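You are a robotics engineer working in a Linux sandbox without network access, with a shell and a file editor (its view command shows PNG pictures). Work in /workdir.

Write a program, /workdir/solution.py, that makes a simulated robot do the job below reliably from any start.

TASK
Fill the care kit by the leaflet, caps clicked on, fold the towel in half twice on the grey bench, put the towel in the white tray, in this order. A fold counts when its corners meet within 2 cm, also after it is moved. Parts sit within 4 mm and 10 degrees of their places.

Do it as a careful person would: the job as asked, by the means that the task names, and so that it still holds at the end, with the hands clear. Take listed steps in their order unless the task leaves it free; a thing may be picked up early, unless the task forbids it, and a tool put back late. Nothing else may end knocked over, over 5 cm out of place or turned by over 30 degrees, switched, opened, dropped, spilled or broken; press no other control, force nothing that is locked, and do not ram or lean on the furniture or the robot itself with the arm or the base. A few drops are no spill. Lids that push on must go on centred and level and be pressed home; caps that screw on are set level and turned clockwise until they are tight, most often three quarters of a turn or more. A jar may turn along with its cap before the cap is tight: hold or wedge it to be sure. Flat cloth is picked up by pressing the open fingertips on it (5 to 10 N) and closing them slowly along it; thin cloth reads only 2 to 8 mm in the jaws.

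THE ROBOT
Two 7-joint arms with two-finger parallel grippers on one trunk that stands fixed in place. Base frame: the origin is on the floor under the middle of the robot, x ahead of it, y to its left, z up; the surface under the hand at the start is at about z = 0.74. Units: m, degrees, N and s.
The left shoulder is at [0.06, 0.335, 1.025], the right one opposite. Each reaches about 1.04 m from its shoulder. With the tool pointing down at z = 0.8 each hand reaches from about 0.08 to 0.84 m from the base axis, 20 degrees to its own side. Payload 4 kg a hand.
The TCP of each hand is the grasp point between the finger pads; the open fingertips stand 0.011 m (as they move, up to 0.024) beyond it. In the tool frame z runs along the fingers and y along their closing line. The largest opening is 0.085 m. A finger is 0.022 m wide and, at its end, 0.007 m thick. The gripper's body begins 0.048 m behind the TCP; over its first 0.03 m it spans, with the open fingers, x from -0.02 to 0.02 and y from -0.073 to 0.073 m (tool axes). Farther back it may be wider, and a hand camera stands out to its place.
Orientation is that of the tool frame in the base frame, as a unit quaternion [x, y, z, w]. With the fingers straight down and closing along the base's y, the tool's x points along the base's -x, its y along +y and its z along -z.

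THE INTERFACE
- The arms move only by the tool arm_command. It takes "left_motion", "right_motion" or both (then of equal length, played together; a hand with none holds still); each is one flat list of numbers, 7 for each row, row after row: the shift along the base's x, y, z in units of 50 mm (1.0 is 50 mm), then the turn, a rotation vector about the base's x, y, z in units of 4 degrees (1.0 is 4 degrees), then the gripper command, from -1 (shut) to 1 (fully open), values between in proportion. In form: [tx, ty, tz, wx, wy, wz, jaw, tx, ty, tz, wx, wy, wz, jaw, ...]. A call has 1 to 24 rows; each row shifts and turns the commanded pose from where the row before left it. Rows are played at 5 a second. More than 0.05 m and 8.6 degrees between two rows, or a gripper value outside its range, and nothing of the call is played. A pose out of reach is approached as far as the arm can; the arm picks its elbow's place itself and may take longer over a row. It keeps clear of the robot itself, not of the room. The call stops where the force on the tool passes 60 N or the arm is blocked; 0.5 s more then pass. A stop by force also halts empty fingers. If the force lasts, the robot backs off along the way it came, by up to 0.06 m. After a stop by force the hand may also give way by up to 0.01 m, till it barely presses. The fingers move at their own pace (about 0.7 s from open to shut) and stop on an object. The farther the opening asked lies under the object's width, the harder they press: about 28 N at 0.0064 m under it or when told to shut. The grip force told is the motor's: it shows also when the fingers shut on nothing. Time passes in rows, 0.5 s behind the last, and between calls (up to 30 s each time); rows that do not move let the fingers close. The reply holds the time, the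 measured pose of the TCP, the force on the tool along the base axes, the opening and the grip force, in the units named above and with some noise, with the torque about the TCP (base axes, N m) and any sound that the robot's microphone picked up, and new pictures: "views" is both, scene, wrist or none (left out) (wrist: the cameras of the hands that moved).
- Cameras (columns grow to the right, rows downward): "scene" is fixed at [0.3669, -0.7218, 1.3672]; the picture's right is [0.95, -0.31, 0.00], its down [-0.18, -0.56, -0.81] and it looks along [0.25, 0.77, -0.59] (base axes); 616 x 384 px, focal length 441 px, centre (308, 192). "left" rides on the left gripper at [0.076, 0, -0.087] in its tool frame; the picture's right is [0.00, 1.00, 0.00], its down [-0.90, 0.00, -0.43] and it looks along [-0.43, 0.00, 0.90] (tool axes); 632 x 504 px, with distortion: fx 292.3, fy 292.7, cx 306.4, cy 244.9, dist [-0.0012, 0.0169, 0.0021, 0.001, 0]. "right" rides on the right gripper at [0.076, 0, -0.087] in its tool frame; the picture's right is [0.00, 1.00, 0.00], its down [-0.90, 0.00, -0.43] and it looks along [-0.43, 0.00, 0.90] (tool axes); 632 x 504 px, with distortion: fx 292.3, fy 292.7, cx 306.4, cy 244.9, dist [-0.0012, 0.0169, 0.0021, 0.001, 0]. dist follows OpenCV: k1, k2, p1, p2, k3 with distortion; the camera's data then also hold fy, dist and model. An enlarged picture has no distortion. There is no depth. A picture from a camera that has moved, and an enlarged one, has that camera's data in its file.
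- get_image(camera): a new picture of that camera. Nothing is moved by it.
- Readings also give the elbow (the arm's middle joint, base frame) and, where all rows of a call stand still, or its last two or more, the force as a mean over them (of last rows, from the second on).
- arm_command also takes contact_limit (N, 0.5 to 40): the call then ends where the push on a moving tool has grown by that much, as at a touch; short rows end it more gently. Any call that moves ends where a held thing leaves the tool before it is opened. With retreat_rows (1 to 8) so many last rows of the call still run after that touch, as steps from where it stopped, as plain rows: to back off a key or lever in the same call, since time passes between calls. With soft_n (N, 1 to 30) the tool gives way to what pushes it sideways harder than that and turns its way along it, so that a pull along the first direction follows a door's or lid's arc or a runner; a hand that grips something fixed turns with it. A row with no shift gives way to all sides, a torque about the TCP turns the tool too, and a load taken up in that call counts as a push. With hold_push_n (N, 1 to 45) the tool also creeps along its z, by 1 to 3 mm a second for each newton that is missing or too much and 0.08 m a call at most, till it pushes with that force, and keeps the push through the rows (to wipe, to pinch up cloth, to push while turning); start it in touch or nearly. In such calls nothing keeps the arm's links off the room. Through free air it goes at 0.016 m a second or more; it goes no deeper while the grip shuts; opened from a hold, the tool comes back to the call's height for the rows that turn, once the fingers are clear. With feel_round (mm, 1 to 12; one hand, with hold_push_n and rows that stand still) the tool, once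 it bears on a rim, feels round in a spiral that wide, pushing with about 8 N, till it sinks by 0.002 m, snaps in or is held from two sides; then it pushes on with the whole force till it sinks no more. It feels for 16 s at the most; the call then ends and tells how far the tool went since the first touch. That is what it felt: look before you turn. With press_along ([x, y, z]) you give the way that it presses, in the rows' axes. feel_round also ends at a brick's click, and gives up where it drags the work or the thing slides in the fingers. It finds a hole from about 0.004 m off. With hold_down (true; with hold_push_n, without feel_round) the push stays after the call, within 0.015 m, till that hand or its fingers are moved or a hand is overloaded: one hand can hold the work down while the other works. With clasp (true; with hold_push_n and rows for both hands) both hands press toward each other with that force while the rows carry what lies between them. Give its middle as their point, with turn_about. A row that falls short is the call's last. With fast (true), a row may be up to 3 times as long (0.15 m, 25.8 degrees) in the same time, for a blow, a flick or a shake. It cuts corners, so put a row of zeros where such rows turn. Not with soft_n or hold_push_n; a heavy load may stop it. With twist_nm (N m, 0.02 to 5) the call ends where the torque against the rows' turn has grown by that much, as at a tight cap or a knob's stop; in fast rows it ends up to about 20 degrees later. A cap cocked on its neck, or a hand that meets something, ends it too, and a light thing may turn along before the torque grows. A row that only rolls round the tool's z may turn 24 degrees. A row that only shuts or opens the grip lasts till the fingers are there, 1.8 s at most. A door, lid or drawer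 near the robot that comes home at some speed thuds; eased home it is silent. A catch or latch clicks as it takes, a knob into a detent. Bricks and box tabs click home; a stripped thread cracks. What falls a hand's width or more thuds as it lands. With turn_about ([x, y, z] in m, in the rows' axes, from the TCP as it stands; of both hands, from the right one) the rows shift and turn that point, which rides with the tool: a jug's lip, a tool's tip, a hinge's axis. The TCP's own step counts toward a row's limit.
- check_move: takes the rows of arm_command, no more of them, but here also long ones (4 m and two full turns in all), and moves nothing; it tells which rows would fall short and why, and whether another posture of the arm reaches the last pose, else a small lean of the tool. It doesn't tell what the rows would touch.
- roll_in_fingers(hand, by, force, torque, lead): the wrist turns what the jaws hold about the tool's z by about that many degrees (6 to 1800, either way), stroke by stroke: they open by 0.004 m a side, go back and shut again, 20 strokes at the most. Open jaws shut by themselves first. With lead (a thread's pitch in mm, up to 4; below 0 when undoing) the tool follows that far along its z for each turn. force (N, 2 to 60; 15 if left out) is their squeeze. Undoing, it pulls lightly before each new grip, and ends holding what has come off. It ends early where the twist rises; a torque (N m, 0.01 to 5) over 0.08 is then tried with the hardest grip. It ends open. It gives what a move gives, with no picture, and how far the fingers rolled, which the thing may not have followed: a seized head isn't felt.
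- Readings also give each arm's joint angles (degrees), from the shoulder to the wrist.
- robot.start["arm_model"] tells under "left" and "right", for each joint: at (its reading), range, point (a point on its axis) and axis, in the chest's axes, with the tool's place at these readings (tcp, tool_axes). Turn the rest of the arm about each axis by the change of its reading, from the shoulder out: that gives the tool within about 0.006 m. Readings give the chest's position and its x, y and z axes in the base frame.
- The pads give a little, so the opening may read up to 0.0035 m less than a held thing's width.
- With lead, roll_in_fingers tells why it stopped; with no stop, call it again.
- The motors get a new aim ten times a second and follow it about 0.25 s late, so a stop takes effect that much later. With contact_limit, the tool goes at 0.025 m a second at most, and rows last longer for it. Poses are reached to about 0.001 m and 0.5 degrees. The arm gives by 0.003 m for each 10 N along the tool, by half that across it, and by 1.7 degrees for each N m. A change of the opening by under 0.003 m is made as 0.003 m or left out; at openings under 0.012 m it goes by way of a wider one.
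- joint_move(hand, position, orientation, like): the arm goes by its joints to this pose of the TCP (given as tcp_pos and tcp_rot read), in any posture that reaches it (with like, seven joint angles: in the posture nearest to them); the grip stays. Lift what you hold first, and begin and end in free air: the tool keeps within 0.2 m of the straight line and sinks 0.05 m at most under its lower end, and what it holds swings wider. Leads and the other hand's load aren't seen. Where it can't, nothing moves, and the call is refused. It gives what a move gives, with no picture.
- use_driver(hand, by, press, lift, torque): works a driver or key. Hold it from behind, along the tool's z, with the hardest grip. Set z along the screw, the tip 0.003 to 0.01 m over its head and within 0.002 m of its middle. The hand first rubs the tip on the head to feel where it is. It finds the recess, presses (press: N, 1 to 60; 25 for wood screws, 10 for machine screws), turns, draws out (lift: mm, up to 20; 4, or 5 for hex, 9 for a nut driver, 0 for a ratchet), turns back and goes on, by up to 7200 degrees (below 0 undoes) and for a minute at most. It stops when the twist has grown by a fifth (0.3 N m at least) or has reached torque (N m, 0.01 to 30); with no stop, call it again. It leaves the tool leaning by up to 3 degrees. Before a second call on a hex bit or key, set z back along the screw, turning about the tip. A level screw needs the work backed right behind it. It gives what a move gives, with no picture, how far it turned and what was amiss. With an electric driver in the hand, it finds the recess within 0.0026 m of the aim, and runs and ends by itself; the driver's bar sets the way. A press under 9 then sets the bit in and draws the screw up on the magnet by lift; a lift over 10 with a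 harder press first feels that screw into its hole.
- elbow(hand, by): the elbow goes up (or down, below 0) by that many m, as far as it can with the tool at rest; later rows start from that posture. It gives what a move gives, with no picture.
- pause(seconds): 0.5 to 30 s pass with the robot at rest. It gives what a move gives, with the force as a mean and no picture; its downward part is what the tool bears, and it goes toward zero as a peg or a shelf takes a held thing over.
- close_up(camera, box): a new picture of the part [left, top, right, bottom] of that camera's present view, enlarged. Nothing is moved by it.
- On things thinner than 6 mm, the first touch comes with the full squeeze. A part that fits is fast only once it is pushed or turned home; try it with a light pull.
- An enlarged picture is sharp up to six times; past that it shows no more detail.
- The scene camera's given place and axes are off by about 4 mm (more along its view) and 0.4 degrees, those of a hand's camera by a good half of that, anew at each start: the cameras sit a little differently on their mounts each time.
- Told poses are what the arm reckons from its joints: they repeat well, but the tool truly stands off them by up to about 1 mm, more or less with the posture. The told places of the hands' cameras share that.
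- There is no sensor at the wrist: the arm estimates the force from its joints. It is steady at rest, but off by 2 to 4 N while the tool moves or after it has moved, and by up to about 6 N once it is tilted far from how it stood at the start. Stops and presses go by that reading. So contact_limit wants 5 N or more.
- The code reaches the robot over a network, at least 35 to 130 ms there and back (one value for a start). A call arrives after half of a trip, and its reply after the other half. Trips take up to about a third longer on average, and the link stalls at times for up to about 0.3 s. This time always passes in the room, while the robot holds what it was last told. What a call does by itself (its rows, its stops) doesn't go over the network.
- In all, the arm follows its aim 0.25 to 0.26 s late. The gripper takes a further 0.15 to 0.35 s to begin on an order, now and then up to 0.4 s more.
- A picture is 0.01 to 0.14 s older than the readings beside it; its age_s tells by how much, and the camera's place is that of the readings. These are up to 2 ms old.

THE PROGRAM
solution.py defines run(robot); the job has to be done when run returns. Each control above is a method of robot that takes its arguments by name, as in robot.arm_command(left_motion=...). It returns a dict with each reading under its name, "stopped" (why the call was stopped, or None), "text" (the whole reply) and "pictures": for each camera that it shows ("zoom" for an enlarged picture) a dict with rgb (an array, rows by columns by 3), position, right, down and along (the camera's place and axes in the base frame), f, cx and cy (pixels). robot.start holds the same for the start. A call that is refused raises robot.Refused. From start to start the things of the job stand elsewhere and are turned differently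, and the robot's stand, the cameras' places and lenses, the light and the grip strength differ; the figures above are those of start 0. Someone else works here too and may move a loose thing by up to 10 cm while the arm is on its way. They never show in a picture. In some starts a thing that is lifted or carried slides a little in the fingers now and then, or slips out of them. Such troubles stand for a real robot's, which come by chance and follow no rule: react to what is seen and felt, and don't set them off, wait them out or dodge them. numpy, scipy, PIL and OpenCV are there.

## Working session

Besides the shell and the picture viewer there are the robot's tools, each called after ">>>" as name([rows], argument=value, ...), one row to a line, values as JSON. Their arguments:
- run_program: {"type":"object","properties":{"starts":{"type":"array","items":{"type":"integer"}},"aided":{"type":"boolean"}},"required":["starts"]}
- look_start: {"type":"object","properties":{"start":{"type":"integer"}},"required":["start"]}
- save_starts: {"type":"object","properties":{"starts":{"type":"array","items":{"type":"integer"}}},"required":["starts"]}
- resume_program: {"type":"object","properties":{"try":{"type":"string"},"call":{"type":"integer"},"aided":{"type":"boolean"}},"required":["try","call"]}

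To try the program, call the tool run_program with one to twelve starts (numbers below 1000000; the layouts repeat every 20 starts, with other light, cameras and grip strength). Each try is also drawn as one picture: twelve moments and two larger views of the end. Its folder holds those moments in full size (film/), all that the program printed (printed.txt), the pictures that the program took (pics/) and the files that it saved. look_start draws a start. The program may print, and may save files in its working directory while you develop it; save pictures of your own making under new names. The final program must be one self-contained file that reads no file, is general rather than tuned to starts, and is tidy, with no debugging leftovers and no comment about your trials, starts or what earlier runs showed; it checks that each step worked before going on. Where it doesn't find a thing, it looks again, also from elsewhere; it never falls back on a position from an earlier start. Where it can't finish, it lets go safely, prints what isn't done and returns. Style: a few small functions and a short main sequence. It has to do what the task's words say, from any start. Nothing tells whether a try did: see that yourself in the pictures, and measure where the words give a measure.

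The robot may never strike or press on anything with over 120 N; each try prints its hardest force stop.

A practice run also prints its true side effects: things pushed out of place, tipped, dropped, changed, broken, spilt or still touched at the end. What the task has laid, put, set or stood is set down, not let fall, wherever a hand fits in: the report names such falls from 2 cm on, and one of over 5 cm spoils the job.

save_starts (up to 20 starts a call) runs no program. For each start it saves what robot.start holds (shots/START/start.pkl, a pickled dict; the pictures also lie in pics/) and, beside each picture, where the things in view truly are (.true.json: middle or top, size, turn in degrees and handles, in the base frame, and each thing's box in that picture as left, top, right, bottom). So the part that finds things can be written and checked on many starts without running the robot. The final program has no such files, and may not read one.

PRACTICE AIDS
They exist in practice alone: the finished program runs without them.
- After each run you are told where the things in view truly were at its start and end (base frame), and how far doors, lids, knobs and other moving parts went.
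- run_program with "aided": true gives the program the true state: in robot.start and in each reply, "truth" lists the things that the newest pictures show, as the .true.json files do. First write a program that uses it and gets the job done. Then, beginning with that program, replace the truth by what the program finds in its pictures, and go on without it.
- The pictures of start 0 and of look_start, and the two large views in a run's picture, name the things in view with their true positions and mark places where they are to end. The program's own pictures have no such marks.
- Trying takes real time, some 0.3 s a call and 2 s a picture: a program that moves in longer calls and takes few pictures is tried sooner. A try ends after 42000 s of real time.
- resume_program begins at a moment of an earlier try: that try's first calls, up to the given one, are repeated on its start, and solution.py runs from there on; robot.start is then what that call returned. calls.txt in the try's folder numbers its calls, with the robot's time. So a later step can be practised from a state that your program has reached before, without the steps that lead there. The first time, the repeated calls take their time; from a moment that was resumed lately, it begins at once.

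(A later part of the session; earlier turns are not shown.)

```bash
cd /workdir && ls && wc -l src/*.py && cat src/a_base.py
```

```text
__pycache__
build.sh
cal011.pkl
dev.py
exp_face.py
exp_flap.py
exp_fold.py
exp_fold2.py
exp_grip.py
exp_kit1.py
exp_kit2.py
exp_lay.py
exp_pat.py
exp_reach.py
exp_reach2.py
exp_reach3.py
exp_rel.py
exp_rel2.py
exp_towel1.py
exp_towel2.py
exp_towel3.py
exp_towel4.py
exp_towel5.py
exp_towel6.py
exp_towel7.py
fake.py
jl.py
kd.py
kin.py
lib0.py
m1.py
m2.py
m3.py
m4.py
mont.py
old_c_towel1.py
old_c_towel2.py
old_c_towel3.py
old_c_towel4.py
old_c_towel5.py
old_c_towel6.py
pics
queue.txt
runs
shots
smoke_towel.py
sol.py
solution.py
src
start0
t1.py
t2.py
t3.py
t4.py
t5.py
t6.py
t7.py
t8.py
t9.py
tl.py
truth.py
v1.py
v2.py
viz
vz.py
z1.py
  272 src/a_base.py
  543 src/b_kit.py
  548 src/c_towel.py
 1363 total
"""Fill the care kit, fold the towel twice and lay it in the tray."""
import cv2
import numpy as np
from scipy import ndimage
from scipy.optimize import least_squares
from scipy.spatial.transform import Rotation

HANDS = ("left", "right")
SIDE = {"left": 1.0, "right": -1.0}
SHOULDER = {"left": np.array([0.06, 0.335, 1.025]), "right": np.array([0.06, -0.335, 1.025])}
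WRIST_TO_TCP = 0.31
ARM_FOLDED, ARM_REACH = 0.262, 0.715
OPEN = 0.085
CAMERA_IN_TOOL = np.array([0.076, 0.0, -0.087])
CAMERA_PITCH = 25.5
UP = np.array([0.0, 0.0, 1.0])
FINGERS_DOWN = Rotation.from_quat([0.0, 1.0, 0.0, 0.0])


class Failed(Exception):
    """A step of the job cannot be finished."""


# ---------------------------------------------------------------- geometry

def unit(v):
    return np.asarray(v, float) / max(np.linalg.norm(v), 1e-9)


def heading(degrees):
    return np.array([np.cos(np.radians(degrees)), np.sin(np.radians(degrees))])


def bearing(v):
    return float(np.degrees(np.arctan2(v[1], v[0])))


def wrap(degrees):
    return (degrees + 180.0) % 360.0 - 180.0


def across(v):
    return np.array([-v[1], v[0]])


def at_height(xy, z):
    xy = np.asarray(xy, float)[..., :2]
    return np.concatenate([xy, np.broadcast_to(z, xy.shape[:-1])[..., None]], axis=-1)


# ---------------------------------------------------------------- motion
# A pose is [x, y, z, yaw, lean x, lean y, opening]. The yaw is not wrapped, so that it also
# says which way round the wrist turns; at 180 the camera is on the far side of the hand.
# The lean is the horizontal direction, in degrees, that the fingers point to.

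def pose(position, yaw, lean=(0.0, 0.0), opening=OPEN):
    return np.array([*position, yaw, *lean, opening], float)


def changed(p, shift=(0.0, 0.0, 0.0), z=None, opening=None):
    p = p.copy()
    p[:3] += shift
    p[2] = p[2] if z is None else z
    p[6] = p[6] if opening is None else opening
    return p


def rotation(p):
    lean = Rotation.from_rotvec([p[5], -p[4], 0.0], degrees=True)
    return lean * Rotation.from_euler("z", p[3], degrees=True) * FINGERS_DOWN


def finger_length(opening):
    """How far the fingertips stand beyond the TCP; the linkage pushes them out as it shuts."""
    return np.sqrt(0.0575 ** 2 - (opening / 2 - 0.0055) ** 2) - 0.033


def easy_yaw(hand, xy):
    """The yaw at which the last joint is in the middle of its range."""
    return 180.0 + bearing(np.asarray(xy)[:2] - SHOULDER[hand][:2])


def stretch(hand, p, shifts=0.0):
    """Distance from the shoulder to the wrist, also with the pose shifted."""
    return np.linalg.norm(p[:3] + shifts - WRIST_TO_TCP * rotation(p).apply(UP) - SHOULDER[hand], axis=-1)


def within_reach(hand, p, outward=None):
    """The pose, with the fingers leant away from the shoulder or toward it as far as the arm needs."""
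    p = p.copy()
    outward = unit(p[:2] - SHOULDER[hand][:2]) if outward is None else outward
    for _ in range(45):
        p[4:6] += outward * (int(stretch(hand, p) > ARM_REACH) - int(stretch(hand, p) < ARM_FOLDED))
    return p


def rows(start, path):
    """The rows of arm_command that lead from a pose through the poses of a path."""
    numbers = []
    for last, p in zip([start, *path], path):
        turn = (rotation(p) * rotation(last).inv()).as_rotvec(degrees=True)
        numbers += [*(p[:3] - last[:3]) / 0.05, *turn / 4, np.clip(2 * p[6] / OPEN - 1, -1, 1)]
    return [float(v) for v in numbers]


class Arms:
    """Keeps the commanded pose of both hands and turns poses into rows."""

    def __init__(self, robot):
        self.robot = robot
        self.reply = robot.start
        self.pose = {}
        for hand in HANDS:
            yaw = easy_yaw(hand, self.position(hand)) - SIDE[hand] * self.reply[hand + "_joint angles"][6]
            self.pose[hand] = pose(self.position(hand), yaw, opening=min(self.width(hand), OPEN))
            self.sync(hand)

    def position(self, hand):
        return np.array(self.reply[hand + "_tcp_pos"])

    def force(self, hand):
        return np.array(self.reply[hand + "_force"])

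    def width(self, hand):
        return self.reply[hand + "_gripper_width"]

    def sync(self, hand):
        """Take the measured pose as the commanded one."""
        old = self.pose[hand]
        turn = Rotation.from_quat(self.reply[hand + "_tcp_rot"])
        along = turn.apply(UP)
        lean = unit(along[:2]) * np.degrees(np.arccos(min(-along[2], 1.0)))
        rest = rotation(pose(UP, 0.0, lean)).inv() * turn
        yaw = -bearing(rest.apply([1.0, 0.0, 0.0]))
        self.pose[hand] = pose(self.position(hand), old[3] + wrap(yaw - old[3]), lean, old[6])

    def play(self, paths, **options):
        """Play one pose a row for each hand in paths. Returns why it stopped early, if it did."""
        count = len(next(iter(paths.values())))
        for first in range(0, count, 24):
            motions = {hand + "_motion": rows(self.pose[hand], path[first:first + 24]) for hand, path in paths.items()}
            self.reply = self.robot.arm_command(**motions, **options)
            for hand, path in paths.items():
                self.pose[hand] = path[min(first + 24, count) - 1].copy()
            why = self.reply["stopped"] or ("fell short" if any(self.astray(hand) for hand in paths) else None)
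            if why:
                for hand in paths:
                    self.sync(hand)
                return why
        return None

    def astray(self, hand):
        """Whether the hand is off its commanded pose without pressing on something."""
        turn = Rotation.from_quat(self.reply[hand + "_tcp_rot"]) * rotation(self.pose[hand]).inv()
        off = np.linalg.norm(self.position(hand) - self.pose[hand][:3]) > 0.008 or turn.magnitude() > np.radians(6)
        return off and np.linalg.norm(self.force(hand)) < 9

    def move(self, *goals, step=0.04, rest=0, **options):
        """Go straight through the goals, each a dict of poses by hand, then stand for rest rows."""
        paths = {hand: [self.pose[hand]] for hand in goals[0]}
        for goal in goals:
            spans = [np.abs(goal[hand] - path[-1]) for hand, path in paths.items()]
            count = max(max(np.linalg.norm(s[:3]) / step, (s[3] + np.linalg.norm(s[4:6])) / 8.4) for s in spans)
            for hand, path in paths.items():
                path += list(np.linspace(path[-1], goal[hand], max(int(np.ceil(count - 1e-6)), 1) + 1)[1:])
        return self.play({hand: path[1:] + path[-1:] * rest for hand, path in paths.items()}, **options)

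    def go(self, hand, *poses, **options):
        return self.move(*[{hand: p} for p in poses], **options)

    def reaches(self, *goals):
        """Whether the hands could go straight through the goals, eight at the most."""
        motions = {}
        for hand in goals[0]:
            nodes = [self.pose[hand]] + [goal[hand] for goal in goals]
            motions[hand + "_motion"] = rows(nodes[0], [p for a, b in zip(nodes, nodes[1:]) for p in np.linspace(a, b, 4)[1:]])
        try:
            return "short" not in self.robot.check_move(**motions)["text"]
        except self.robot.Refused:
            return False

    def untwist(self, hand):
        """Bring the arm back to its usual posture, if it has wound itself round its shoulder."""
        joints, p = self.reply[hand + "_joint angles"], self.pose[hand]
        wrist = p[:3] - WRIST_TO_TCP * rotation(p).apply(UP)
        toward = -SIDE[hand] * bearing(wrist[:2] - SHOULDER[hand][:2])
        if joints[1] > 0 and abs(joints[0] - toward) < 75:
            return
        print("untwist", hand, joints)
        like = [toward - 15, 25, -25, 100, 10, 60, SIDE[hand] * (easy_yaw(hand, wrist) - p[3])]
        try:
            self.reply = self.robot.joint_move(hand=hand, position=p[:3].tolist(), orientation=rotation(p).as_quat().tolist(),
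                                               like=[float(np.clip(j, -170, 170)) for j in like])
        except self.robot.Refused:
            return
        print("   now", self.reply[hand + "_joint angles"], self.reply["t"])
        self.sync(hand)

    def picture(self, hand, box=None):
        if box is None:
            return self.robot.get_image(camera=hand)["pictures"][hand]
        return self.robot.close_up(camera=hand, box=[int(v) for v in box])["pictures"]["zoom"]


# ---------------------------------------------------------------- pictures

def project(picture, points):
    """Pixels of points in the base frame."""
    d = np.asarray(points, float) - picture["position"]
    depth = np.maximum(d @ picture["along"], 1e-3)
    x, y = d @ picture["right"] / depth, d @ picture["down"] / depth
    if "dist" in picture:
        k1, k2, p1, p2, k3 = picture["dist"]
        r2 = np.minimum(x * x + y * y, 4.0)
        gain = 1 + r2 * (k1 + r2 * (k2 + r2 * k3))
        x, y = (x * gain + 2 * p1 * x * y + p2 * (r2 + 2 * x * x),
                y * gain + p1 * (r2 + 2 * y * y) + 2 * p2 * x * y)
    return np.stack([picture["cx"] + picture["f"] * x, picture["cy"] + picture.get("fy", picture["f"]) * y], axis=-1)


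def sample(image, pixels, outside=0.0):
    """Values of an image at pixels (rows by columns by 2) that count from the picture's corner."""
    pixels = (pixels - 0.5).astype(np.float32)
    return cv2.remap(image, pixels[..., 0], pixels[..., 1], cv2.INTER_LINEAR,
                     borderMode=cv2.BORDER_CONSTANT, borderValue=[outside] * 4)


class Plan:
    """A square grid on a level plane; the first index runs along x, the second along y."""

    def __init__(self, centre, half, cell, z):
        self.cell, self.z = cell, z
        self.size = 2 * int(round(half / cell)) + 1
        self.origin = np.asarray(centre, float)[:2] - cell * (self.size // 2)
        self.points = at_height(self.place(np.moveaxis(np.indices((self.size, self.size)), 0, -1)), z)

    def place(self, index):
        return self.origin + self.cell * np.asarray(index)

    def index(self, xy):
        return (np.asarray(xy)[..., :2] - self.origin) / self.cell

    def draw(self, picture, image, outside=0.0):
        return sample(image, project(picture, self.points), outside)


def bench_colour(picture):
    """The colour of the commonest plain, nearly grey surface in a picture."""
    rgb = cv2.GaussianBlur(picture["rgb"].astype(np.float32), (0, 0), 2)[::4, ::4].reshape(-1, 3) + 4
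    tint = np.log(rgb[:, [0, 2]] / rgb[:, [1]])
    grey = (np.abs(tint).max(axis=1) < 0.28) & (rgb[:, 1] > 0.5 * np.percentile(rgb[:, 1], 90))
    if grey.sum() < 50:
        return np.full(3, 160.0)
    votes, *edges = np.histogram2d(*tint[grey].T, bins=56, range=[[-0.28, 0.28]] * 2)
    peak = np.unravel_index(ndimage.gaussian_filter(votes, 1.0).argmax(), votes.shape)
    mode = np.array([edge[k] + 0.005 for edge, k in zip(edges, peak)])
    return np.median(rgb[grey & (np.abs(tint - mode).max(axis=1) < 0.04)], axis=0)


def balanced(picture, white=None, blur=0.8):
    """The picture's colours relative to the bench's."""
    rgb = cv2.GaussianBlur(picture["rgb"].astype(np.float32), (0, 0), blur) + 4
    return (rgb / (bench_colour(picture) if white is None else white)).astype(np.float32)


def view_pose(hand, target, distance, yaw, lean=0.0, off_axis=0.0, opening=OPEN):
    """A pose whose camera has the target off_axis degrees above the middle of its picture.
    The fingers lean toward the camera's side by lean degrees."""
    p = pose(UP, yaw, -lean * heading(yaw), opening)
    angle = np.radians(CAMERA_PITCH - off_axis)
    p[:3] = target - rotation(p).apply(CAMERA_IN_TOOL + distance * np.array([-np.sin(angle), 0.0, np.cos(angle)]))
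    return p
```

```bash
cd /workdir && cat src/c_towel.py
```

```text
# ---------------------------------------------------------------- the towel

TOWEL_SIDE = 0.297
PLY = 0.0012
INSET = 0.018
PRESS = 9.0
GAP = 0.003
BITE = 0.044
OVERHANG = 0.030
TILT = 45.0
AHEAD, DEPTH = 0.028, 0.022
X, Y = np.eye(2)


class Spoilt(Exception):
    """The towel is not held or does not lie as it should."""


def towel_mask(picture):
    """The orange patches of a picture with their paler sheen, but without the wooden floor."""
    rgb = balanced(picture)
    warm = np.log(rgb[..., 0] / rgb[..., 2])
    core = cv2.erode((warm > 0.85).astype(np.uint8), np.ones((3, 3))) > 0
    mask = core.copy()
    for level in (0.7, 0.55, 0.42, 0.3):
        labels, count = ndimage.label(warm > level)
        sizes = np.bincount(labels.ravel())
        share = np.bincount(labels[mask], minlength=count + 1) / np.maximum(sizes, 1)
        share[0] = 0.0
        mask |= share[labels] > (0.2 if level > 0.6 else 0.65)
    return mask.astype(np.float32)


def outline(plan, mask):
    """The outline of the largest patch, counter-clockwise, one point a millimetre, and its area."""
    contours, _ = cv2.findContours((mask > 0.5).astype(np.uint8), cv2.RETR_EXTERNAL, cv2.CHAIN_APPROX_NONE)
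    if not contours:
        return None, 0.0
    points = plan.place(max(contours, key=cv2.contourArea)[:, 0, ::-1])
    area = 0.5 * np.sum(points[:, 0] * np.roll(points[:, 1], -1) - points[:, 1] * np.roll(points[:, 0], -1))
    points = ndimage.gaussian_filter1d(points[::1 if area > 0 else -1], 1.5, axis=0, mode="wrap")
    points = np.vstack([points, points[:1]])
    run = np.r_[0, np.cumsum(np.linalg.norm(np.diff(points, axis=0), axis=1))]
    even = np.arange(0, max(run[-1], 0.002), 0.001)
    return np.stack([np.interp(even, run, points[:, k]) for k in (0, 1)], axis=1), abs(area)


def line_through(points):
    """A point and the direction of the best line, and the points' scatter about it."""
    middle = points.mean(axis=0)
    direction = np.linalg.svd(points - middle, full_matrices=False)[2][0]
    direction *= np.sign(direction @ (points[-1] - points[0])) or 1.0
    return middle, direction, np.std((points - middle) @ across(direction))


def crossing(p, u, q, v):
    return p + u * ((q - p) @ across(v)) / (u @ across(v))


class Tip:
    """A convex bend of the outline, with how much it looks like a corner of the towel."""

    def __init__(self, points, index):
        self.index = index
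        before = line_through(stretch_of(points, index - 45, 40))
        after = line_through(stretch_of(points, index + 6, 40))
        self.angle = 180.0 - wrap(bearing(after[1]) - bearing(before[1]))
        self.inward = unit(across(before[1]) + across(after[1]))
        self.place = points[index]
        self.quality = 0.0
        if 50 < self.angle < 135:
            apex = crossing(*before[:2], *after[:2])
            gap = np.linalg.norm(apex - points[index])
            self.quality = np.exp(-0.5 * (((self.angle - 90) / 14) ** 2 + (max(gap - 0.003, 0) / 0.004) ** 2
                                          + (max(before[2], after[2]) / 0.0015) ** 2))
            if gap < 0.006:
                self.place = apex


def tips(points):
    if points is None or len(points) < 100:
        return []
    ahead, behind = np.roll(points, -16, axis=0) - points, points - np.roll(points, 16, axis=0)
    turn = np.degrees(np.arctan2(behind[:, 0] * ahead[:, 1] - behind[:, 1] * ahead[:, 0], (ahead * behind).sum(axis=1)))
    peaks = (turn == ndimage.maximum_filter1d(turn, 31, mode="wrap")) & (turn > 28)
    return [Tip(points, int(i)) for i in np.flatnonzero(peaks)]


def stretch_of(points, first, count):
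    """So many points of the outline from the first on, backward if the count is negative."""
    return points.take(range(first, first + count, np.sign(count)), axis=0, mode="wrap")


def bulge(points):
    """How far a stretch of the outline strays from its chord."""
    return np.abs((points - points[0]) @ across(unit(points[-1] - points[0]))).max()


def grips(points, found, combed):
    """Pairs of tips to lift the towel by, each with its worth; from the first to the second the towel is on the left.
    A whole edge is best. A corner and a point of one of its edges bring a whole edge out; once the towel is combed,
    its nearest tip is a corner. A heap is taken by its longest, sharpest lobes."""
    middle, area = points.mean(axis=0), cv2.contourArea(points.astype(np.float32))
    for a in found:
        for b in found:
            run, span = (b.index - a.index) % len(points), np.linalg.norm(b.place - a.place)
            if 0.25 < span < 0.325 and run < 350 and bulge(stretch_of(points, a.index, run)) < 0.025 and area > 0.05 \
                    and max(abs(a.angle - 90), abs(b.angle - 90)) < 28 and max(a.quality, b.quality) > 0.3:
                yield 3 + a.quality + b.quality - abs(span - TOWEL_SIDE) / 0.04, a, b
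            elif 0.08 < span and run < len(points) / 2:
                lobes = sum(min(np.linalg.norm(t.place - middle), 0.13) - max(t.angle, 45) / 1000 for t in (a, b))
                yield 10 * lobes - 5 * span - 0.6, a, b
        trailing = combed and a.angle < 115 and a.place[0] < points[:, 0].min() + 0.005
        for way in (1, -1) * int(trailing or a.quality > 0.35):
            arm = next((n for n in range(60, 260, 5) if bulge(stretch_of(points, a.index, way * n)) > 0.004 + 3e-5 * n), 260)
            if arm > 125 or trailing:
                b = Tip(points, (a.index + way * np.clip(arm - 20, 115, 210)) % len(points))
                b.inward, b.quality = 0.707 * across(way * unit(b.place - a.place)), 0.0
                yield (1 + 0.5 * max(a.quality, trailing) + arm / 400 + 0.15 * (b.place[1] > a.place[1]), *(a, b)[::way])


def ranked(points, found, combed):
    """The grips with their worth, the best first. The near edge, which was combed last, is the likeliest to be clean."""
    options = []
    for worth, a, b in grips(points, found, combed):
        for grip in (Grip(a, b, 1.0), Grip(b, a, -1.0)):
            _, angle, _, inward = grip.line()
            options += [(worth + 0.3 * inward[0] * (worth > 1) - 0.02 * abs(angle - 90) / 90, grip)] * int(abs(angle - 90) < 115)
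    return sorted(options, key=lambda option: -option[0])


def quad(points):
    """The outline's outermost points toward its four corners: near left, near right, far left, far right."""
    turn = cv2.minAreaRect((points * 1000).astype(np.float32))[2]
    ahead = heading((turn + 45) % 90 - 45)
    return np.array([points[np.argmax(points @ (x * ahead + y * across(ahead)))] for x in (-1, 1) for y in (1, -1)])


def touch_pose(xy, up, yaw, lean, opening):
    """The pose with the lowest edge of the fingertips up above the bench at xy."""
    p = pose(at_height(xy, BENCH_Z + up), yaw, lean, opening)
    return changed(p, 0.009 * np.sin(np.radians(np.linalg.norm(lean))) * UP - finger_length(opening) * rotation(p).apply(UP))


def fingertip(p, side=0.0):
    """The point between the fingertips or, with a side, the end of that pad."""
    return p[:3] + rotation(p).apply([0.0, side * p[6] / 2, finger_length(p[6])])


def opened(p, opening, side=0.0):
    """The pose with another opening in which that fingertip keeps its place."""
    new = changed(p, opening=opening)
    return changed(new, fingertip(p, side) - fingertip(new, side))


def face_pose(hand, xy, up, angle, opening=0.0, tilt=TILT, roll=0.0, back=0.0):
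    """The hand at its own side of the towel, whose side edges run at angle, with the fingers leant inward
    by tilt and backward by back. The end of the lower pad is up above the bench at xy."""
    p = pose(UP, 180 + angle + SIDE[hand] * roll, tilt * heading(angle - SIDE[hand] * 90) - back * heading(angle), opening)
    return changed(p, at_height(xy, BENCH_Z + up) - fingertip(p, -SIDE[hand]))


class Corner:
    """A near corner of the towel on a hand's side."""

    def __init__(self, hand, place, angle):
        self.hand, self.place, self.angle = hand, place, angle

    def point(self, ahead, inward):
        return self.place + ahead * heading(self.angle) + inward * heading(self.angle - SIDE[self.hand] * 90)


class Grip:
    """A tip for each hand. The towel lies to the right of the line from the right hand to the left one, if the way is 1."""

    def __init__(self, left, right, way):
        self.ends, self.way = {"left": left, "right": right}, way

    def line(self):
        """Centre, angle and span of two pinches whose outer fingers stand just off the towel, and the direction into it."""
        left, right = [t.place + 1.414 * INSET * t.inward for t in self.ends.values()]
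        inward = -self.way * across(unit(left - right))
        return (left + right) / 2 + inward * (BITE / 2 - GAP - INSET), 90 + wrap(bearing(left - right) - 90), np.linalg.norm(left - right), inward


class Pinches:
    """Both hands upright on a line of the towel. The line's angle is the bearing from the right hand to the left."""
    length = TOWEL_SIDE - BITE

    def __init__(self, centre, angle, span, end_centre):
        self.span, self.turn, self.room = span, {}, 0.155
        for hand in HANDS:
            ends = [(a, easy_yaw(hand, self.point(hand, c, a))) for c, a in ((centre, angle), (end_centre, 90))]
            twist = {turn: max(abs(a + turn - easy) for a, easy in ends) for turn in range(-360, 541, 180)}
            outward = [turn for turn in twist if (turn % 360 == 180) == (hand == "left") and twist[turn] < 140]
            self.turn[hand] = min(outward or twist, key=twist.get)
            self.room = self.room if outward else 0.22

    def point(self, hand, centre, angle):
        return centre + SIDE[hand] * self.span / 2 * heading(angle)

    def poses(self, centre, angle, up, opening=0.0, tilt=(0.0, 0.0)):
        """The hands lean apart as they need room, and as the arms' reach needs; open fingertips stay level."""
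        apart = np.clip((self.room - self.span) * 160, 0, 18)
        poses = {}
        for hand in HANDS:
            xy, yaw, axis = self.point(hand, centre, angle), angle + self.turn[hand], heading(angle)
            away = unit(xy - SHOULDER[hand][:2])
            p = touch_pose(xy, up, yaw, tilt - SIDE[hand] * apart * axis, opening)
            p = within_reach(hand, p, axis * np.sign(axis @ away) if opening else away)
            poses[hand] = touch_pose(xy, up, yaw, p[4:6], opening)
        return poses

    def hanging(self, x, y, up):
        return self.poses(np.array([x, y - 0.4 * max(0.26 - self.span, 0.0)]), 90, up, tilt=X * np.clip((x - 0.26) * 200, -20, 0))


class Faces:
    """Both hands on the corners of an edge, which they hold from the sides by its faces."""
    length = TOWEL_SIDE - AHEAD
    span = TOWEL_SIDE - 2 * DEPTH - 0.012
    roll, tilt = 80.0, 55.0

    def poses(self, centre, angle, up, turned):
        """The hands roll, so that the towel leaves them ahead (turned 0) or downward (turned 1)."""
        poses = {}
        for hand in HANDS:
            xy = centre + SIDE[hand] * self.span / 2 * heading(angle)
            options = [face_pose(hand, xy, up, angle - 90, 0.0, TILT + turned * (self.tilt - TILT), turned * self.roll, back)
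                       for back in 8 * turned + np.array(sorted(range(-20, 40), key=abs))]
            poses[hand] = next((p for p in options if ARM_FOLDED + 0.01 < stretch(hand, p) < ARM_REACH), options[0])
        return poses

    def hanging(self, x, y, up):
        return self.poses(np.array([x, y]), 90, up, 1.0)


class Towel:
    def __init__(self, arms, front, left):
        self.arms, self.front, self.left = arms, front, left
        self.spot = np.array([np.clip(0.36, front + 0.035, front + 0.085) + TOWEL_SIDE / 2, left - 0.17])

    def note(self, tag):
        pass

    def look(self, centre, room=0.0):
        """Outline and area of the towel, seen from above with the left hand's camera."""
        arms = self.arms
        yaw = min((180, 270), key=lambda y: abs(y - arms.pose["left"][3]))
        goal = within_reach("left", view_pose("left", at_height(centre, BENCH_Z), 0.45, yaw, 9, 16.5))
        aside = pose([0.48, min(centre[1] - 0.38, -0.25) - room, BENCH_Z + 0.28], 205)
        arms.move({"left": goal, "right": aside}, step=0.05, rest=1, views="wrist")
        picture = arms.reply["pictures"]["left"]
        arms.untwist("right")
        plan = Plan(centre, 0.35, 0.001, BENCH_Z + 0.004)
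        return outline(plan, plan.draw(picture, towel_mask(picture)))

    def tip_near(self, hand, place, inward, reach):
        """The outermost tip near a place in that hand's newest picture, or None."""
        picture = self.arms.reply["pictures"][hand]
        plan = Plan(place, 0.16, 0.001, BENCH_Z + 0.004)
        points = outline(plan, plan.draw(picture, towel_mask(picture)))[0]
        found = [t for t in tips(points) if t.inward @ inward > 0.7 and np.linalg.norm(t.place - place) < reach]
        print("   corner", hand, [((t.place * 1000).round().tolist(), round(t.angle), round(float(t.quality), 2)) for t in found])
        return min(found, key=lambda t: t.place @ inward, default=None)

    def find(self, corner, reach):
        """The corner as the left hand's camera sees it from straight above."""
        p = within_reach("left", view_pose("left", at_height(corner.point(0.02, 0.02), BENCH_Z), 0.24, 270, 0, 20), X)
        self.arms.go("left", p, step=0.05, rest=1, views="wrist")
        tip = self.tip_near("left", corner.place, heading(corner.angle - SIDE[corner.hand] * 45), reach)
        if tip is None:
            raise Spoilt("a corner is not where it should be")
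        return Corner(corner.hand, tip.place, bearing(tip.inward) + SIDE[corner.hand] * 45)

    def sweep(self, poses, opening, sides):
        """Work the fingers slowly to an opening while one fingertip of each hand keeps its place."""
        paths = {}
        for h, p in poses.items():
            steps = int(abs(opening - p[6]) / 0.007) + 1
            gaps = p[6] + np.clip(np.arange(-1, steps + 2) / steps, 0, 1) * (opening - p[6])
            sway = 0.0006 * rotation(p).apply([1.0, 0.0, 0.0])
            paths[h] = [changed(opened(p, gaps[k], sides[h]), sway * (k % 2), opening=gaps[k + 1]) for k in range(steps + 2)]
        if self.arms.play(paths):
            self.arms.move({h: path[-1] for h, path in paths.items()}, rest=2)

    def press(self, poses, force):
        """Set the fingertips down. Returns the poses in which they press with that force."""
        arms = self.arms
        arms.move({h: changed(p, 0.025 * UP) for h, p in poses.items()}, step=0.025, rest=2)
        free = {h: arms.force(h)[2] for h in poses}
        poses = {h: changed(p, -(0.001 + 0.0003 * force) * UP) for h, p in poses.items()}
        arms.move({h: changed(p, 0.012 * UP) for h, p in poses.items()}, poses, step=0.02, rest=2)
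        self.note("down")
        return {h: changed(p, np.clip((arms.force(h)[2] - free[h] - force) * 0.0003, -0.003, 0.006) * UP) for h, p in poses.items()}

    def glide(self, *goals, speed=0.02, rest=0, **options):
        """Move through the goals with a gentle start and stop, so that the towel does not swing."""
        hands = list(goals[0])
        nodes = np.array([[self.arms.pose[h] for h in hands]] + [[goal[h] for h in hands] for goal in goals])
        spans = np.abs(np.diff(nodes, axis=0))
        cost = np.maximum(np.linalg.norm(spans[..., :3], axis=-1) / speed,
                          (spans[..., 3] + np.linalg.norm(spans[..., 4:6], axis=-1)) / 8).max(axis=1)
        run = np.r_[0, np.cumsum(cost + 1e-6)]
        pace = np.r_[np.convolve(np.ones(int(np.ceil(run[-1]))), np.ones(4) / 4), np.zeros(rest)]
        reached = np.cumsum(pace) / pace.sum() * run[-1]
        return self.arms.play({h: [np.array([np.interp(r, run, column) for column in nodes[:, k].T]) for r in reached]
                               for k, h in enumerate(hands)}, **options)

    def gripping(self, hands=HANDS):
        return min(self.arms.width(h) for h in hands) > 0.0005

    def carry(self, *goals, **options):
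        """Glide with the towel in every hand that moves."""
        why = self.glide(*goals, **options)
        if why or not self.gripping(goals[0]):
            raise Spoilt(why or "the towel is not in the fingers")

    def let_go(self, hands, opening):
        arms = self.arms
        arms.move({h: changed(arms.pose[h], opening=opening) for h in hands}, rest=1)
        arms.move({h: changed(arms.pose[h], 0.03 * UP) for h in hands},
                  {h: within_reach(h, changed(arms.pose[h], 0.09 * UP)) for h in hands}, step=0.025)
        self.note("open")

    def put_down(self):
        """Lay whatever the hands still hold down on the bench, and go up."""
        arms = self.arms
        held = [h for h in HANDS if arms.pose[h][6] == 0.0]
        if held:
            inward = max(self.front + 0.15 - min(arms.pose[h][0] for h in held), 0.0) * (arms.pose[held[0]][2] > BENCH_Z + 0.15)
            arms.move(*[{h: within_reach(h, changed(arms.pose[h], (inward, 0.0, 0.0), z=z)) for h in held}
                        for z in (None, BENCH_Z + 0.07)], step=0.025)
            self.let_go(held, 0.05)

    def raised(self, hold, centre, angle):
        """The way up from two pinches to where the towel hangs free."""
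        top = np.array([self.front + 0.08, self.spot[1]])
        return [hold.poses(centre + share * (top - centre), angle + share * (90 - angle), up)
                for share, up in ((0.3, 0.16), (0.65, 0.26))] + [hold.hanging(*top, hold.length + 0.047)]

    def approach(self, hold, centre, angle):
        """The way to just above two pinches."""
        poses = hold.poses(centre, angle, 0.1, BITE)
        return {h: within_reach(h, changed(p, at_height(0.03 * SIDE[h] * heading(angle), 0.08))) for h, p in poses.items()}, poses

    def choose_grip(self, options, skip):
        """The best pair of tips that the hands can take and lay out, after skipping so many."""
        usable = []
        for worth, grip in options[:12]:
            centre, angle, span, _ = grip.line()
            hold = Pinches(centre, angle, span, self.spot)
            ok = self.arms.reaches(*self.approach(hold, centre, angle), hold.poses(centre, angle, 0.0, BITE), *self.raised(hold, centre, angle))
            print("option", round(worth, 2), (centre * 1000).round().tolist(), round(angle), round(span, 3), hold.turn, ok)
            usable += [(grip, hold)] * ok
            if len(usable) > skip:
                break
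        if not usable:
            raise Failed("the towel shows no edge that the hands can take")
        return usable[-1]

    def comb(self, hold):
        """Pull the hanging towel taut between the hands, and draw it onto the bench over the front edge."""
        arms, y, top = self.arms, self.spot[1], hold.length + 0.047
        self.note("lifted")
        hold.span += 0.12
        arms.move(hold.hanging(self.front + 0.08, y, top), step=0.005, contact_limit=5)
        hold.span = np.linalg.norm(fingertip(arms.pose["left"]) - fingertip(arms.pose["right"])) - 0.005
        print("span", round(hold.span, 3))
        self.carry(hold.hanging(self.front + 0.06, y, top))
        self.carry(*[hold.hanging(self.front + x, y, up) for x, up in ((-0.035, top - 0.02), (-0.035, top - 0.11), (0.12, 0.09))],
                   hold.hanging(self.spot[0] - TOWEL_SIDE / 2 + hold.length - 0.015, y, 0.055), rest=1)
        self.note("drawn")

    def lay_out(self, grip, hold):
        """Pinch the towel up by two tips, comb it and let go. The inner fingers keep their place as they shut."""
        arms = self.arms
        above, near = self.approach(hold, *grip.line()[:2])
        arms.move(above, step=0.05)
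        for hand in HANDS:
            arms.untwist(hand)
        arms.move(near, step=0.05, rest=2, views="wrist")
        grip.ends = {h: t.quality > 0.1 and self.tip_near(h, t.place, t.inward, 0.015) or t for h, t in grip.ends.items()}
        centre, angle, hold.span, inward = grip.line()
        poses = self.press(hold.poses(centre, angle, PLY / 2, BITE, inward * np.degrees(PLY / BITE)), PRESS)
        self.sweep(poses, 0.0, {h: np.sign(rotation(p).apply([0.0, 1.0, 0.0])[:2] @ inward) for h, p in poses.items()})
        self.note("shut")
        hold.span -= 0.008
        self.carry(hold.poses(centre + inward * BITE / 2, angle, 0.04), speed=0.02)
        self.carry(*self.raised(hold, centre, angle), speed=0.04)
        self.comb(hold)
        self.glide(hold.hanging(arms.pose["left"][0] + 0.02, self.spot[1], 0.005), rest=1)
        self.let_go(HANDS, 0.06)

    def slide(self, corner, goal, layers, ahead=0.055, inward=0.055):
        """Push the towel along the bench with the left hand's open fingertips, till the corner lies at the goal."""
        arms = self.arms
        start, end = [within_reach("left", touch_pose(c.point(ahead, inward), layers * PLY, 270 + c.angle, (0.0, 0.0), OPEN), heading(c.angle))
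                      for c in (corner, goal)]
        arms.go("left", changed(start, 0.1 * UP), step=0.05)
        arms.untwist("left")
        pressed = self.press({"left": start}, 6.0)["left"]
        self.glide({"left": pressed}, {"left": changed(end, pressed[:3] - start[:3])}, speed=0.015)
        self.note("slid")
        arms.go("left", changed(end, 0.02 * UP), changed(end, 0.08 * UP), step=0.03)

    def shut_on_faces(self, hand):
        """Shut the upper finger onto the lower one."""
        self.sweep({hand: self.arms.pose[hand]}, 0.0, {hand: -SIDE[hand]})
        self.arms.go(hand, changed(self.arms.pose[hand], 0.005 * UP), rest=1, views="wrist")
        self.note("gripped")

    def take_right(self, corner, inward=0.03, gap=0.038, lean=30.0):
        """The left hand pushes the right side edge up into an arch, and the right hand gets a finger under it."""
        arms = self.arms

        def under(depth, up):
            return {"right": face_pose("right", corner.point(AHEAD, depth), up, corner.angle, 0.046)}

        helper = touch_pose(corner.point(AHEAD - gap / 2 + OPEN / 2, inward), PLY, 270 + corner.angle, -lean * heading(corner.angle + 90), OPEN)
        arms.move({"left": changed(helper, 0.08 * UP), **under(-0.07, 0.1)}, step=0.05)
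        self.sweep(self.press({"left": helper}, 6.0), gap, {"left": -1.0})
        arms.move(under(-0.025, 0.02), under(-0.012, 0.008), rest=1, views="wrist")
        self.note("arched")
        arms.move(under(DEPTH, 0.007), step=0.012, rest=1, views="wrist")
        self.note("under")
        self.sweep({"left": arms.pose["left"]}, OPEN, {"left": -1.0})
        self.shut_on_faces("right")
        away = changed(arms.pose["left"], -0.04 * rotation(arms.pose["left"]).apply(UP))
        arms.go("left", away)
        arms.move({"left": changed(away, (0.0, 0.06, 0.06)), "right": changed(arms.pose["right"], (0.0, 0.014, 0.008))})

    def take_left(self, corner, ahead=AHEAD):
        """The left hand gets a finger under what hangs over the bench's left edge."""
        x = corner.point(ahead, 0.01)[0]

        def under(out, up):
            return face_pose("left", np.array([x, self.left + out]), up, 0.0, 0.055)

        self.arms.go("left", under(0.07, 0.1), step=0.05)
        self.arms.go("left", under(0.07, 0.03), under(0.055, -0.028), under(0.03, -0.028), step=0.04)
        self.arms.go("left", under(0.008, -0.028), under(0.007, 0.007), step=0.01, rest=1, views="wrist")
        self.note("under")
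        self.shut_on_faces("left")

    def take_edge(self, grip, **arch):
        """Take the near corners by their faces, and lift the towel."""
        left, right = [Corner(h, t.place, bearing(t.inward) + SIDE[h] * 45) for h, t in grip.ends.items()]
        goal = Corner("left", np.array([max(left.place[0], 0.31, self.front + 0.04), self.left + OVERHANG]), 0.0)
        self.slide(left, goal, 1)
        right = self.find(Corner("right", goal.place + right.place - left.place, right.angle), 0.09)
        self.take_right(right, **arch)
        left = self.find(goal, 0.04)
        if abs(left.place[1] - goal.place[1]) > 0.006:
            self.slide(left, Corner("left", np.array([left.place[0], goal.place[1]]), 0.0), 1)
        self.take_left(left)
        ends = [fingertip(self.arms.pose[h])[:2] for h in HANDS]
        hold = self.hold = Faces()
        hold.span = min(hold.span, np.linalg.norm(ends[0] - ends[1]))
        centre, angle, top = np.mean(ends, axis=0), bearing(ends[0] - ends[1]), np.array([self.front + 0.08, self.spot[1]])
        self.carry(*[hold.poses(centre + share * (top - centre), angle + share * (90 - angle), up, turned)
                     for share, up, turned in ((0.0, 0.05, 0.3), (0.3, 0.16, 0.8), (1.0, hold.length + 0.047, 1.0))], speed=0.04)
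        return hold

    def first_fold(self, hold):
        """Lay the far edge, which the hands hold, onto the near one. Returns the near corners."""
        arms = self.arms
        near = {h: fingertip(arms.pose[h])[:2] + (0.012 - hold.length) * X + SIDE[h] * DEPTH * Y for h in HANDS}
        radius = TOWEL_SIDE / 2 - AHEAD

        def arc(turn):
            line = near["left"] - near["right"]
            ahead = AHEAD + radius * (1 + heading(turn)[0])
            return hold.poses((near["left"] + near["right"]) / 2 - ahead * across(unit(line)), bearing(line),
                              0.011 + 0.85 * radius * heading(turn)[1], np.interp(turn, [75, 170], [1.0, 0.0]))

        for turns, reach in ((range(45, 91, 15), 0.05), (range(105, 166, 15), 0.02)):
            self.carry(*map(arc, turns), rest=1, views="wrist")
            self.note("arc")
            seen = {h: self.tip_near(h, near[h], unit(X - SIDE[h] * Y), reach) for h in HANDS}
            near = {h: seen[h].place if seen[h] else near[h] for h in HANDS}
            near = self.cheat(near)
        self.carry(arc(180), speed=0.01)
        self.note("landed")
        self.withdraw(HANDS, SIDE)
        return near

    def withdraw(self, hands, uppers):
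        """Lift the upper fingers, and draw the lower ones out from between the layers."""
        arms = self.arms
        self.sweep({h: arms.pose[h] for h in hands}, 0.018, {h: -uppers[h] for h in hands})
        back = {h: changed(arms.pose[h], at_height(-0.035 * unit(arms.pose[h][4:6]), 0.003)) for h in hands}
        arms.move(back, step=0.012)
        arms.move({h: changed(p, 0.08 * UP) for h, p in back.items()}, rest=1, views="wrist")
        self.note("off")

    def second_fold(self, tilt=40, power=2.0):
        """Push the left end over the bench's edge, grip it there and lay it onto the right end."""
        corners = quad(self.look(self.spot - 0.075 * X)[0])
        self.note("FOLD1")
        left = Corner("left", corners[0], bearing(corners[0] - corners[1]) - 90)
        self.slide(left, Corner("left", np.array([left.place[0], self.left + OVERHANG]), 0.0), 2, 0.06)
        corners = quad(self.look(np.array([left.place[0] + 0.07, self.left - 0.11]), 0.3)[0])
        self.note("overhang")
        print("quad", (corners * 1000).round().tolist())
        ahead = 0.035
        self.arms.go("left", face_pose("left", corners[0] + [ahead, 0.02], 0.15, 0.0, 0.055), step=0.05)
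        self.arms.untwist("left")
        self.take_left(Corner("left", corners[0], 0.0), ahead)
        start = fingertip(self.arms.pose["left"])[:2]
        right = Corner("right", corners[1], bearing(corners[3] - corners[1]))
        goal, up, way = right.point(ahead, corners[0][1] - start[1]), 0.014, []
        for turn in range(15, 181, 15):
            along, rise = np.sign(heading(turn)) * np.abs(heading(turn)) ** (2 / power if turn > 90 else 1)
            way.append({"left": face_pose("left", start + (goal - start) * (1 - along) / 2, up + (0.45 * np.linalg.norm(goal - start) - up) * rise,
                                          right.angle * turn / 180, 0.0, np.interp(turn, [45, 135], [TILT, -tilt]))})
        self.carry(*way, rest=1, views="wrist")
        self.note("over")
        self.withdraw(["left"], {"left": -1.0})
        return corners[1]

    def spread_and_fold(self, centre, **arch):
        """Lay the towel out till its near edge is clean, and fold it once. Returns the near corners."""
        best, stalled, combed = 0.0, 0, False
        for _ in range(3):
            points, area = self.look(centre)
            self.note(f"look area {area:.4f}")
            centre, best, stalled = self.spot, max(best, area), 0 if area > best + 0.003 or area > 0.078 else stalled + 1
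            found = [t for t in tips(points) if t.place[0] > self.front + 0.003 and t.place[1] < self.left - 0.003]
            print([((t.place * 1000).round().tolist(), round(t.angle), round(float(t.quality), 2)) for t in found if t.angle < 125])
            options = ranked(points, found, combed)
            edge = next((grip for worth, grip in options if worth > 3 and grip.way > 0 and abs(grip.line()[1] - 90) < 30), None)
            try:
                if edge:
                    hold = self.take_edge(edge, **arch)
                    self.comb(hold)
                    return self.first_fold(hold)
                self.lay_out(*self.choose_grip(options, stalled // 2 % 2))
                combed = True
            except Spoilt as trouble:
                print("SPOILT", trouble)
                self.put_down()
                combed = False
                if edge:
                    break
        raise Failed("the towel could not be spread out")
```

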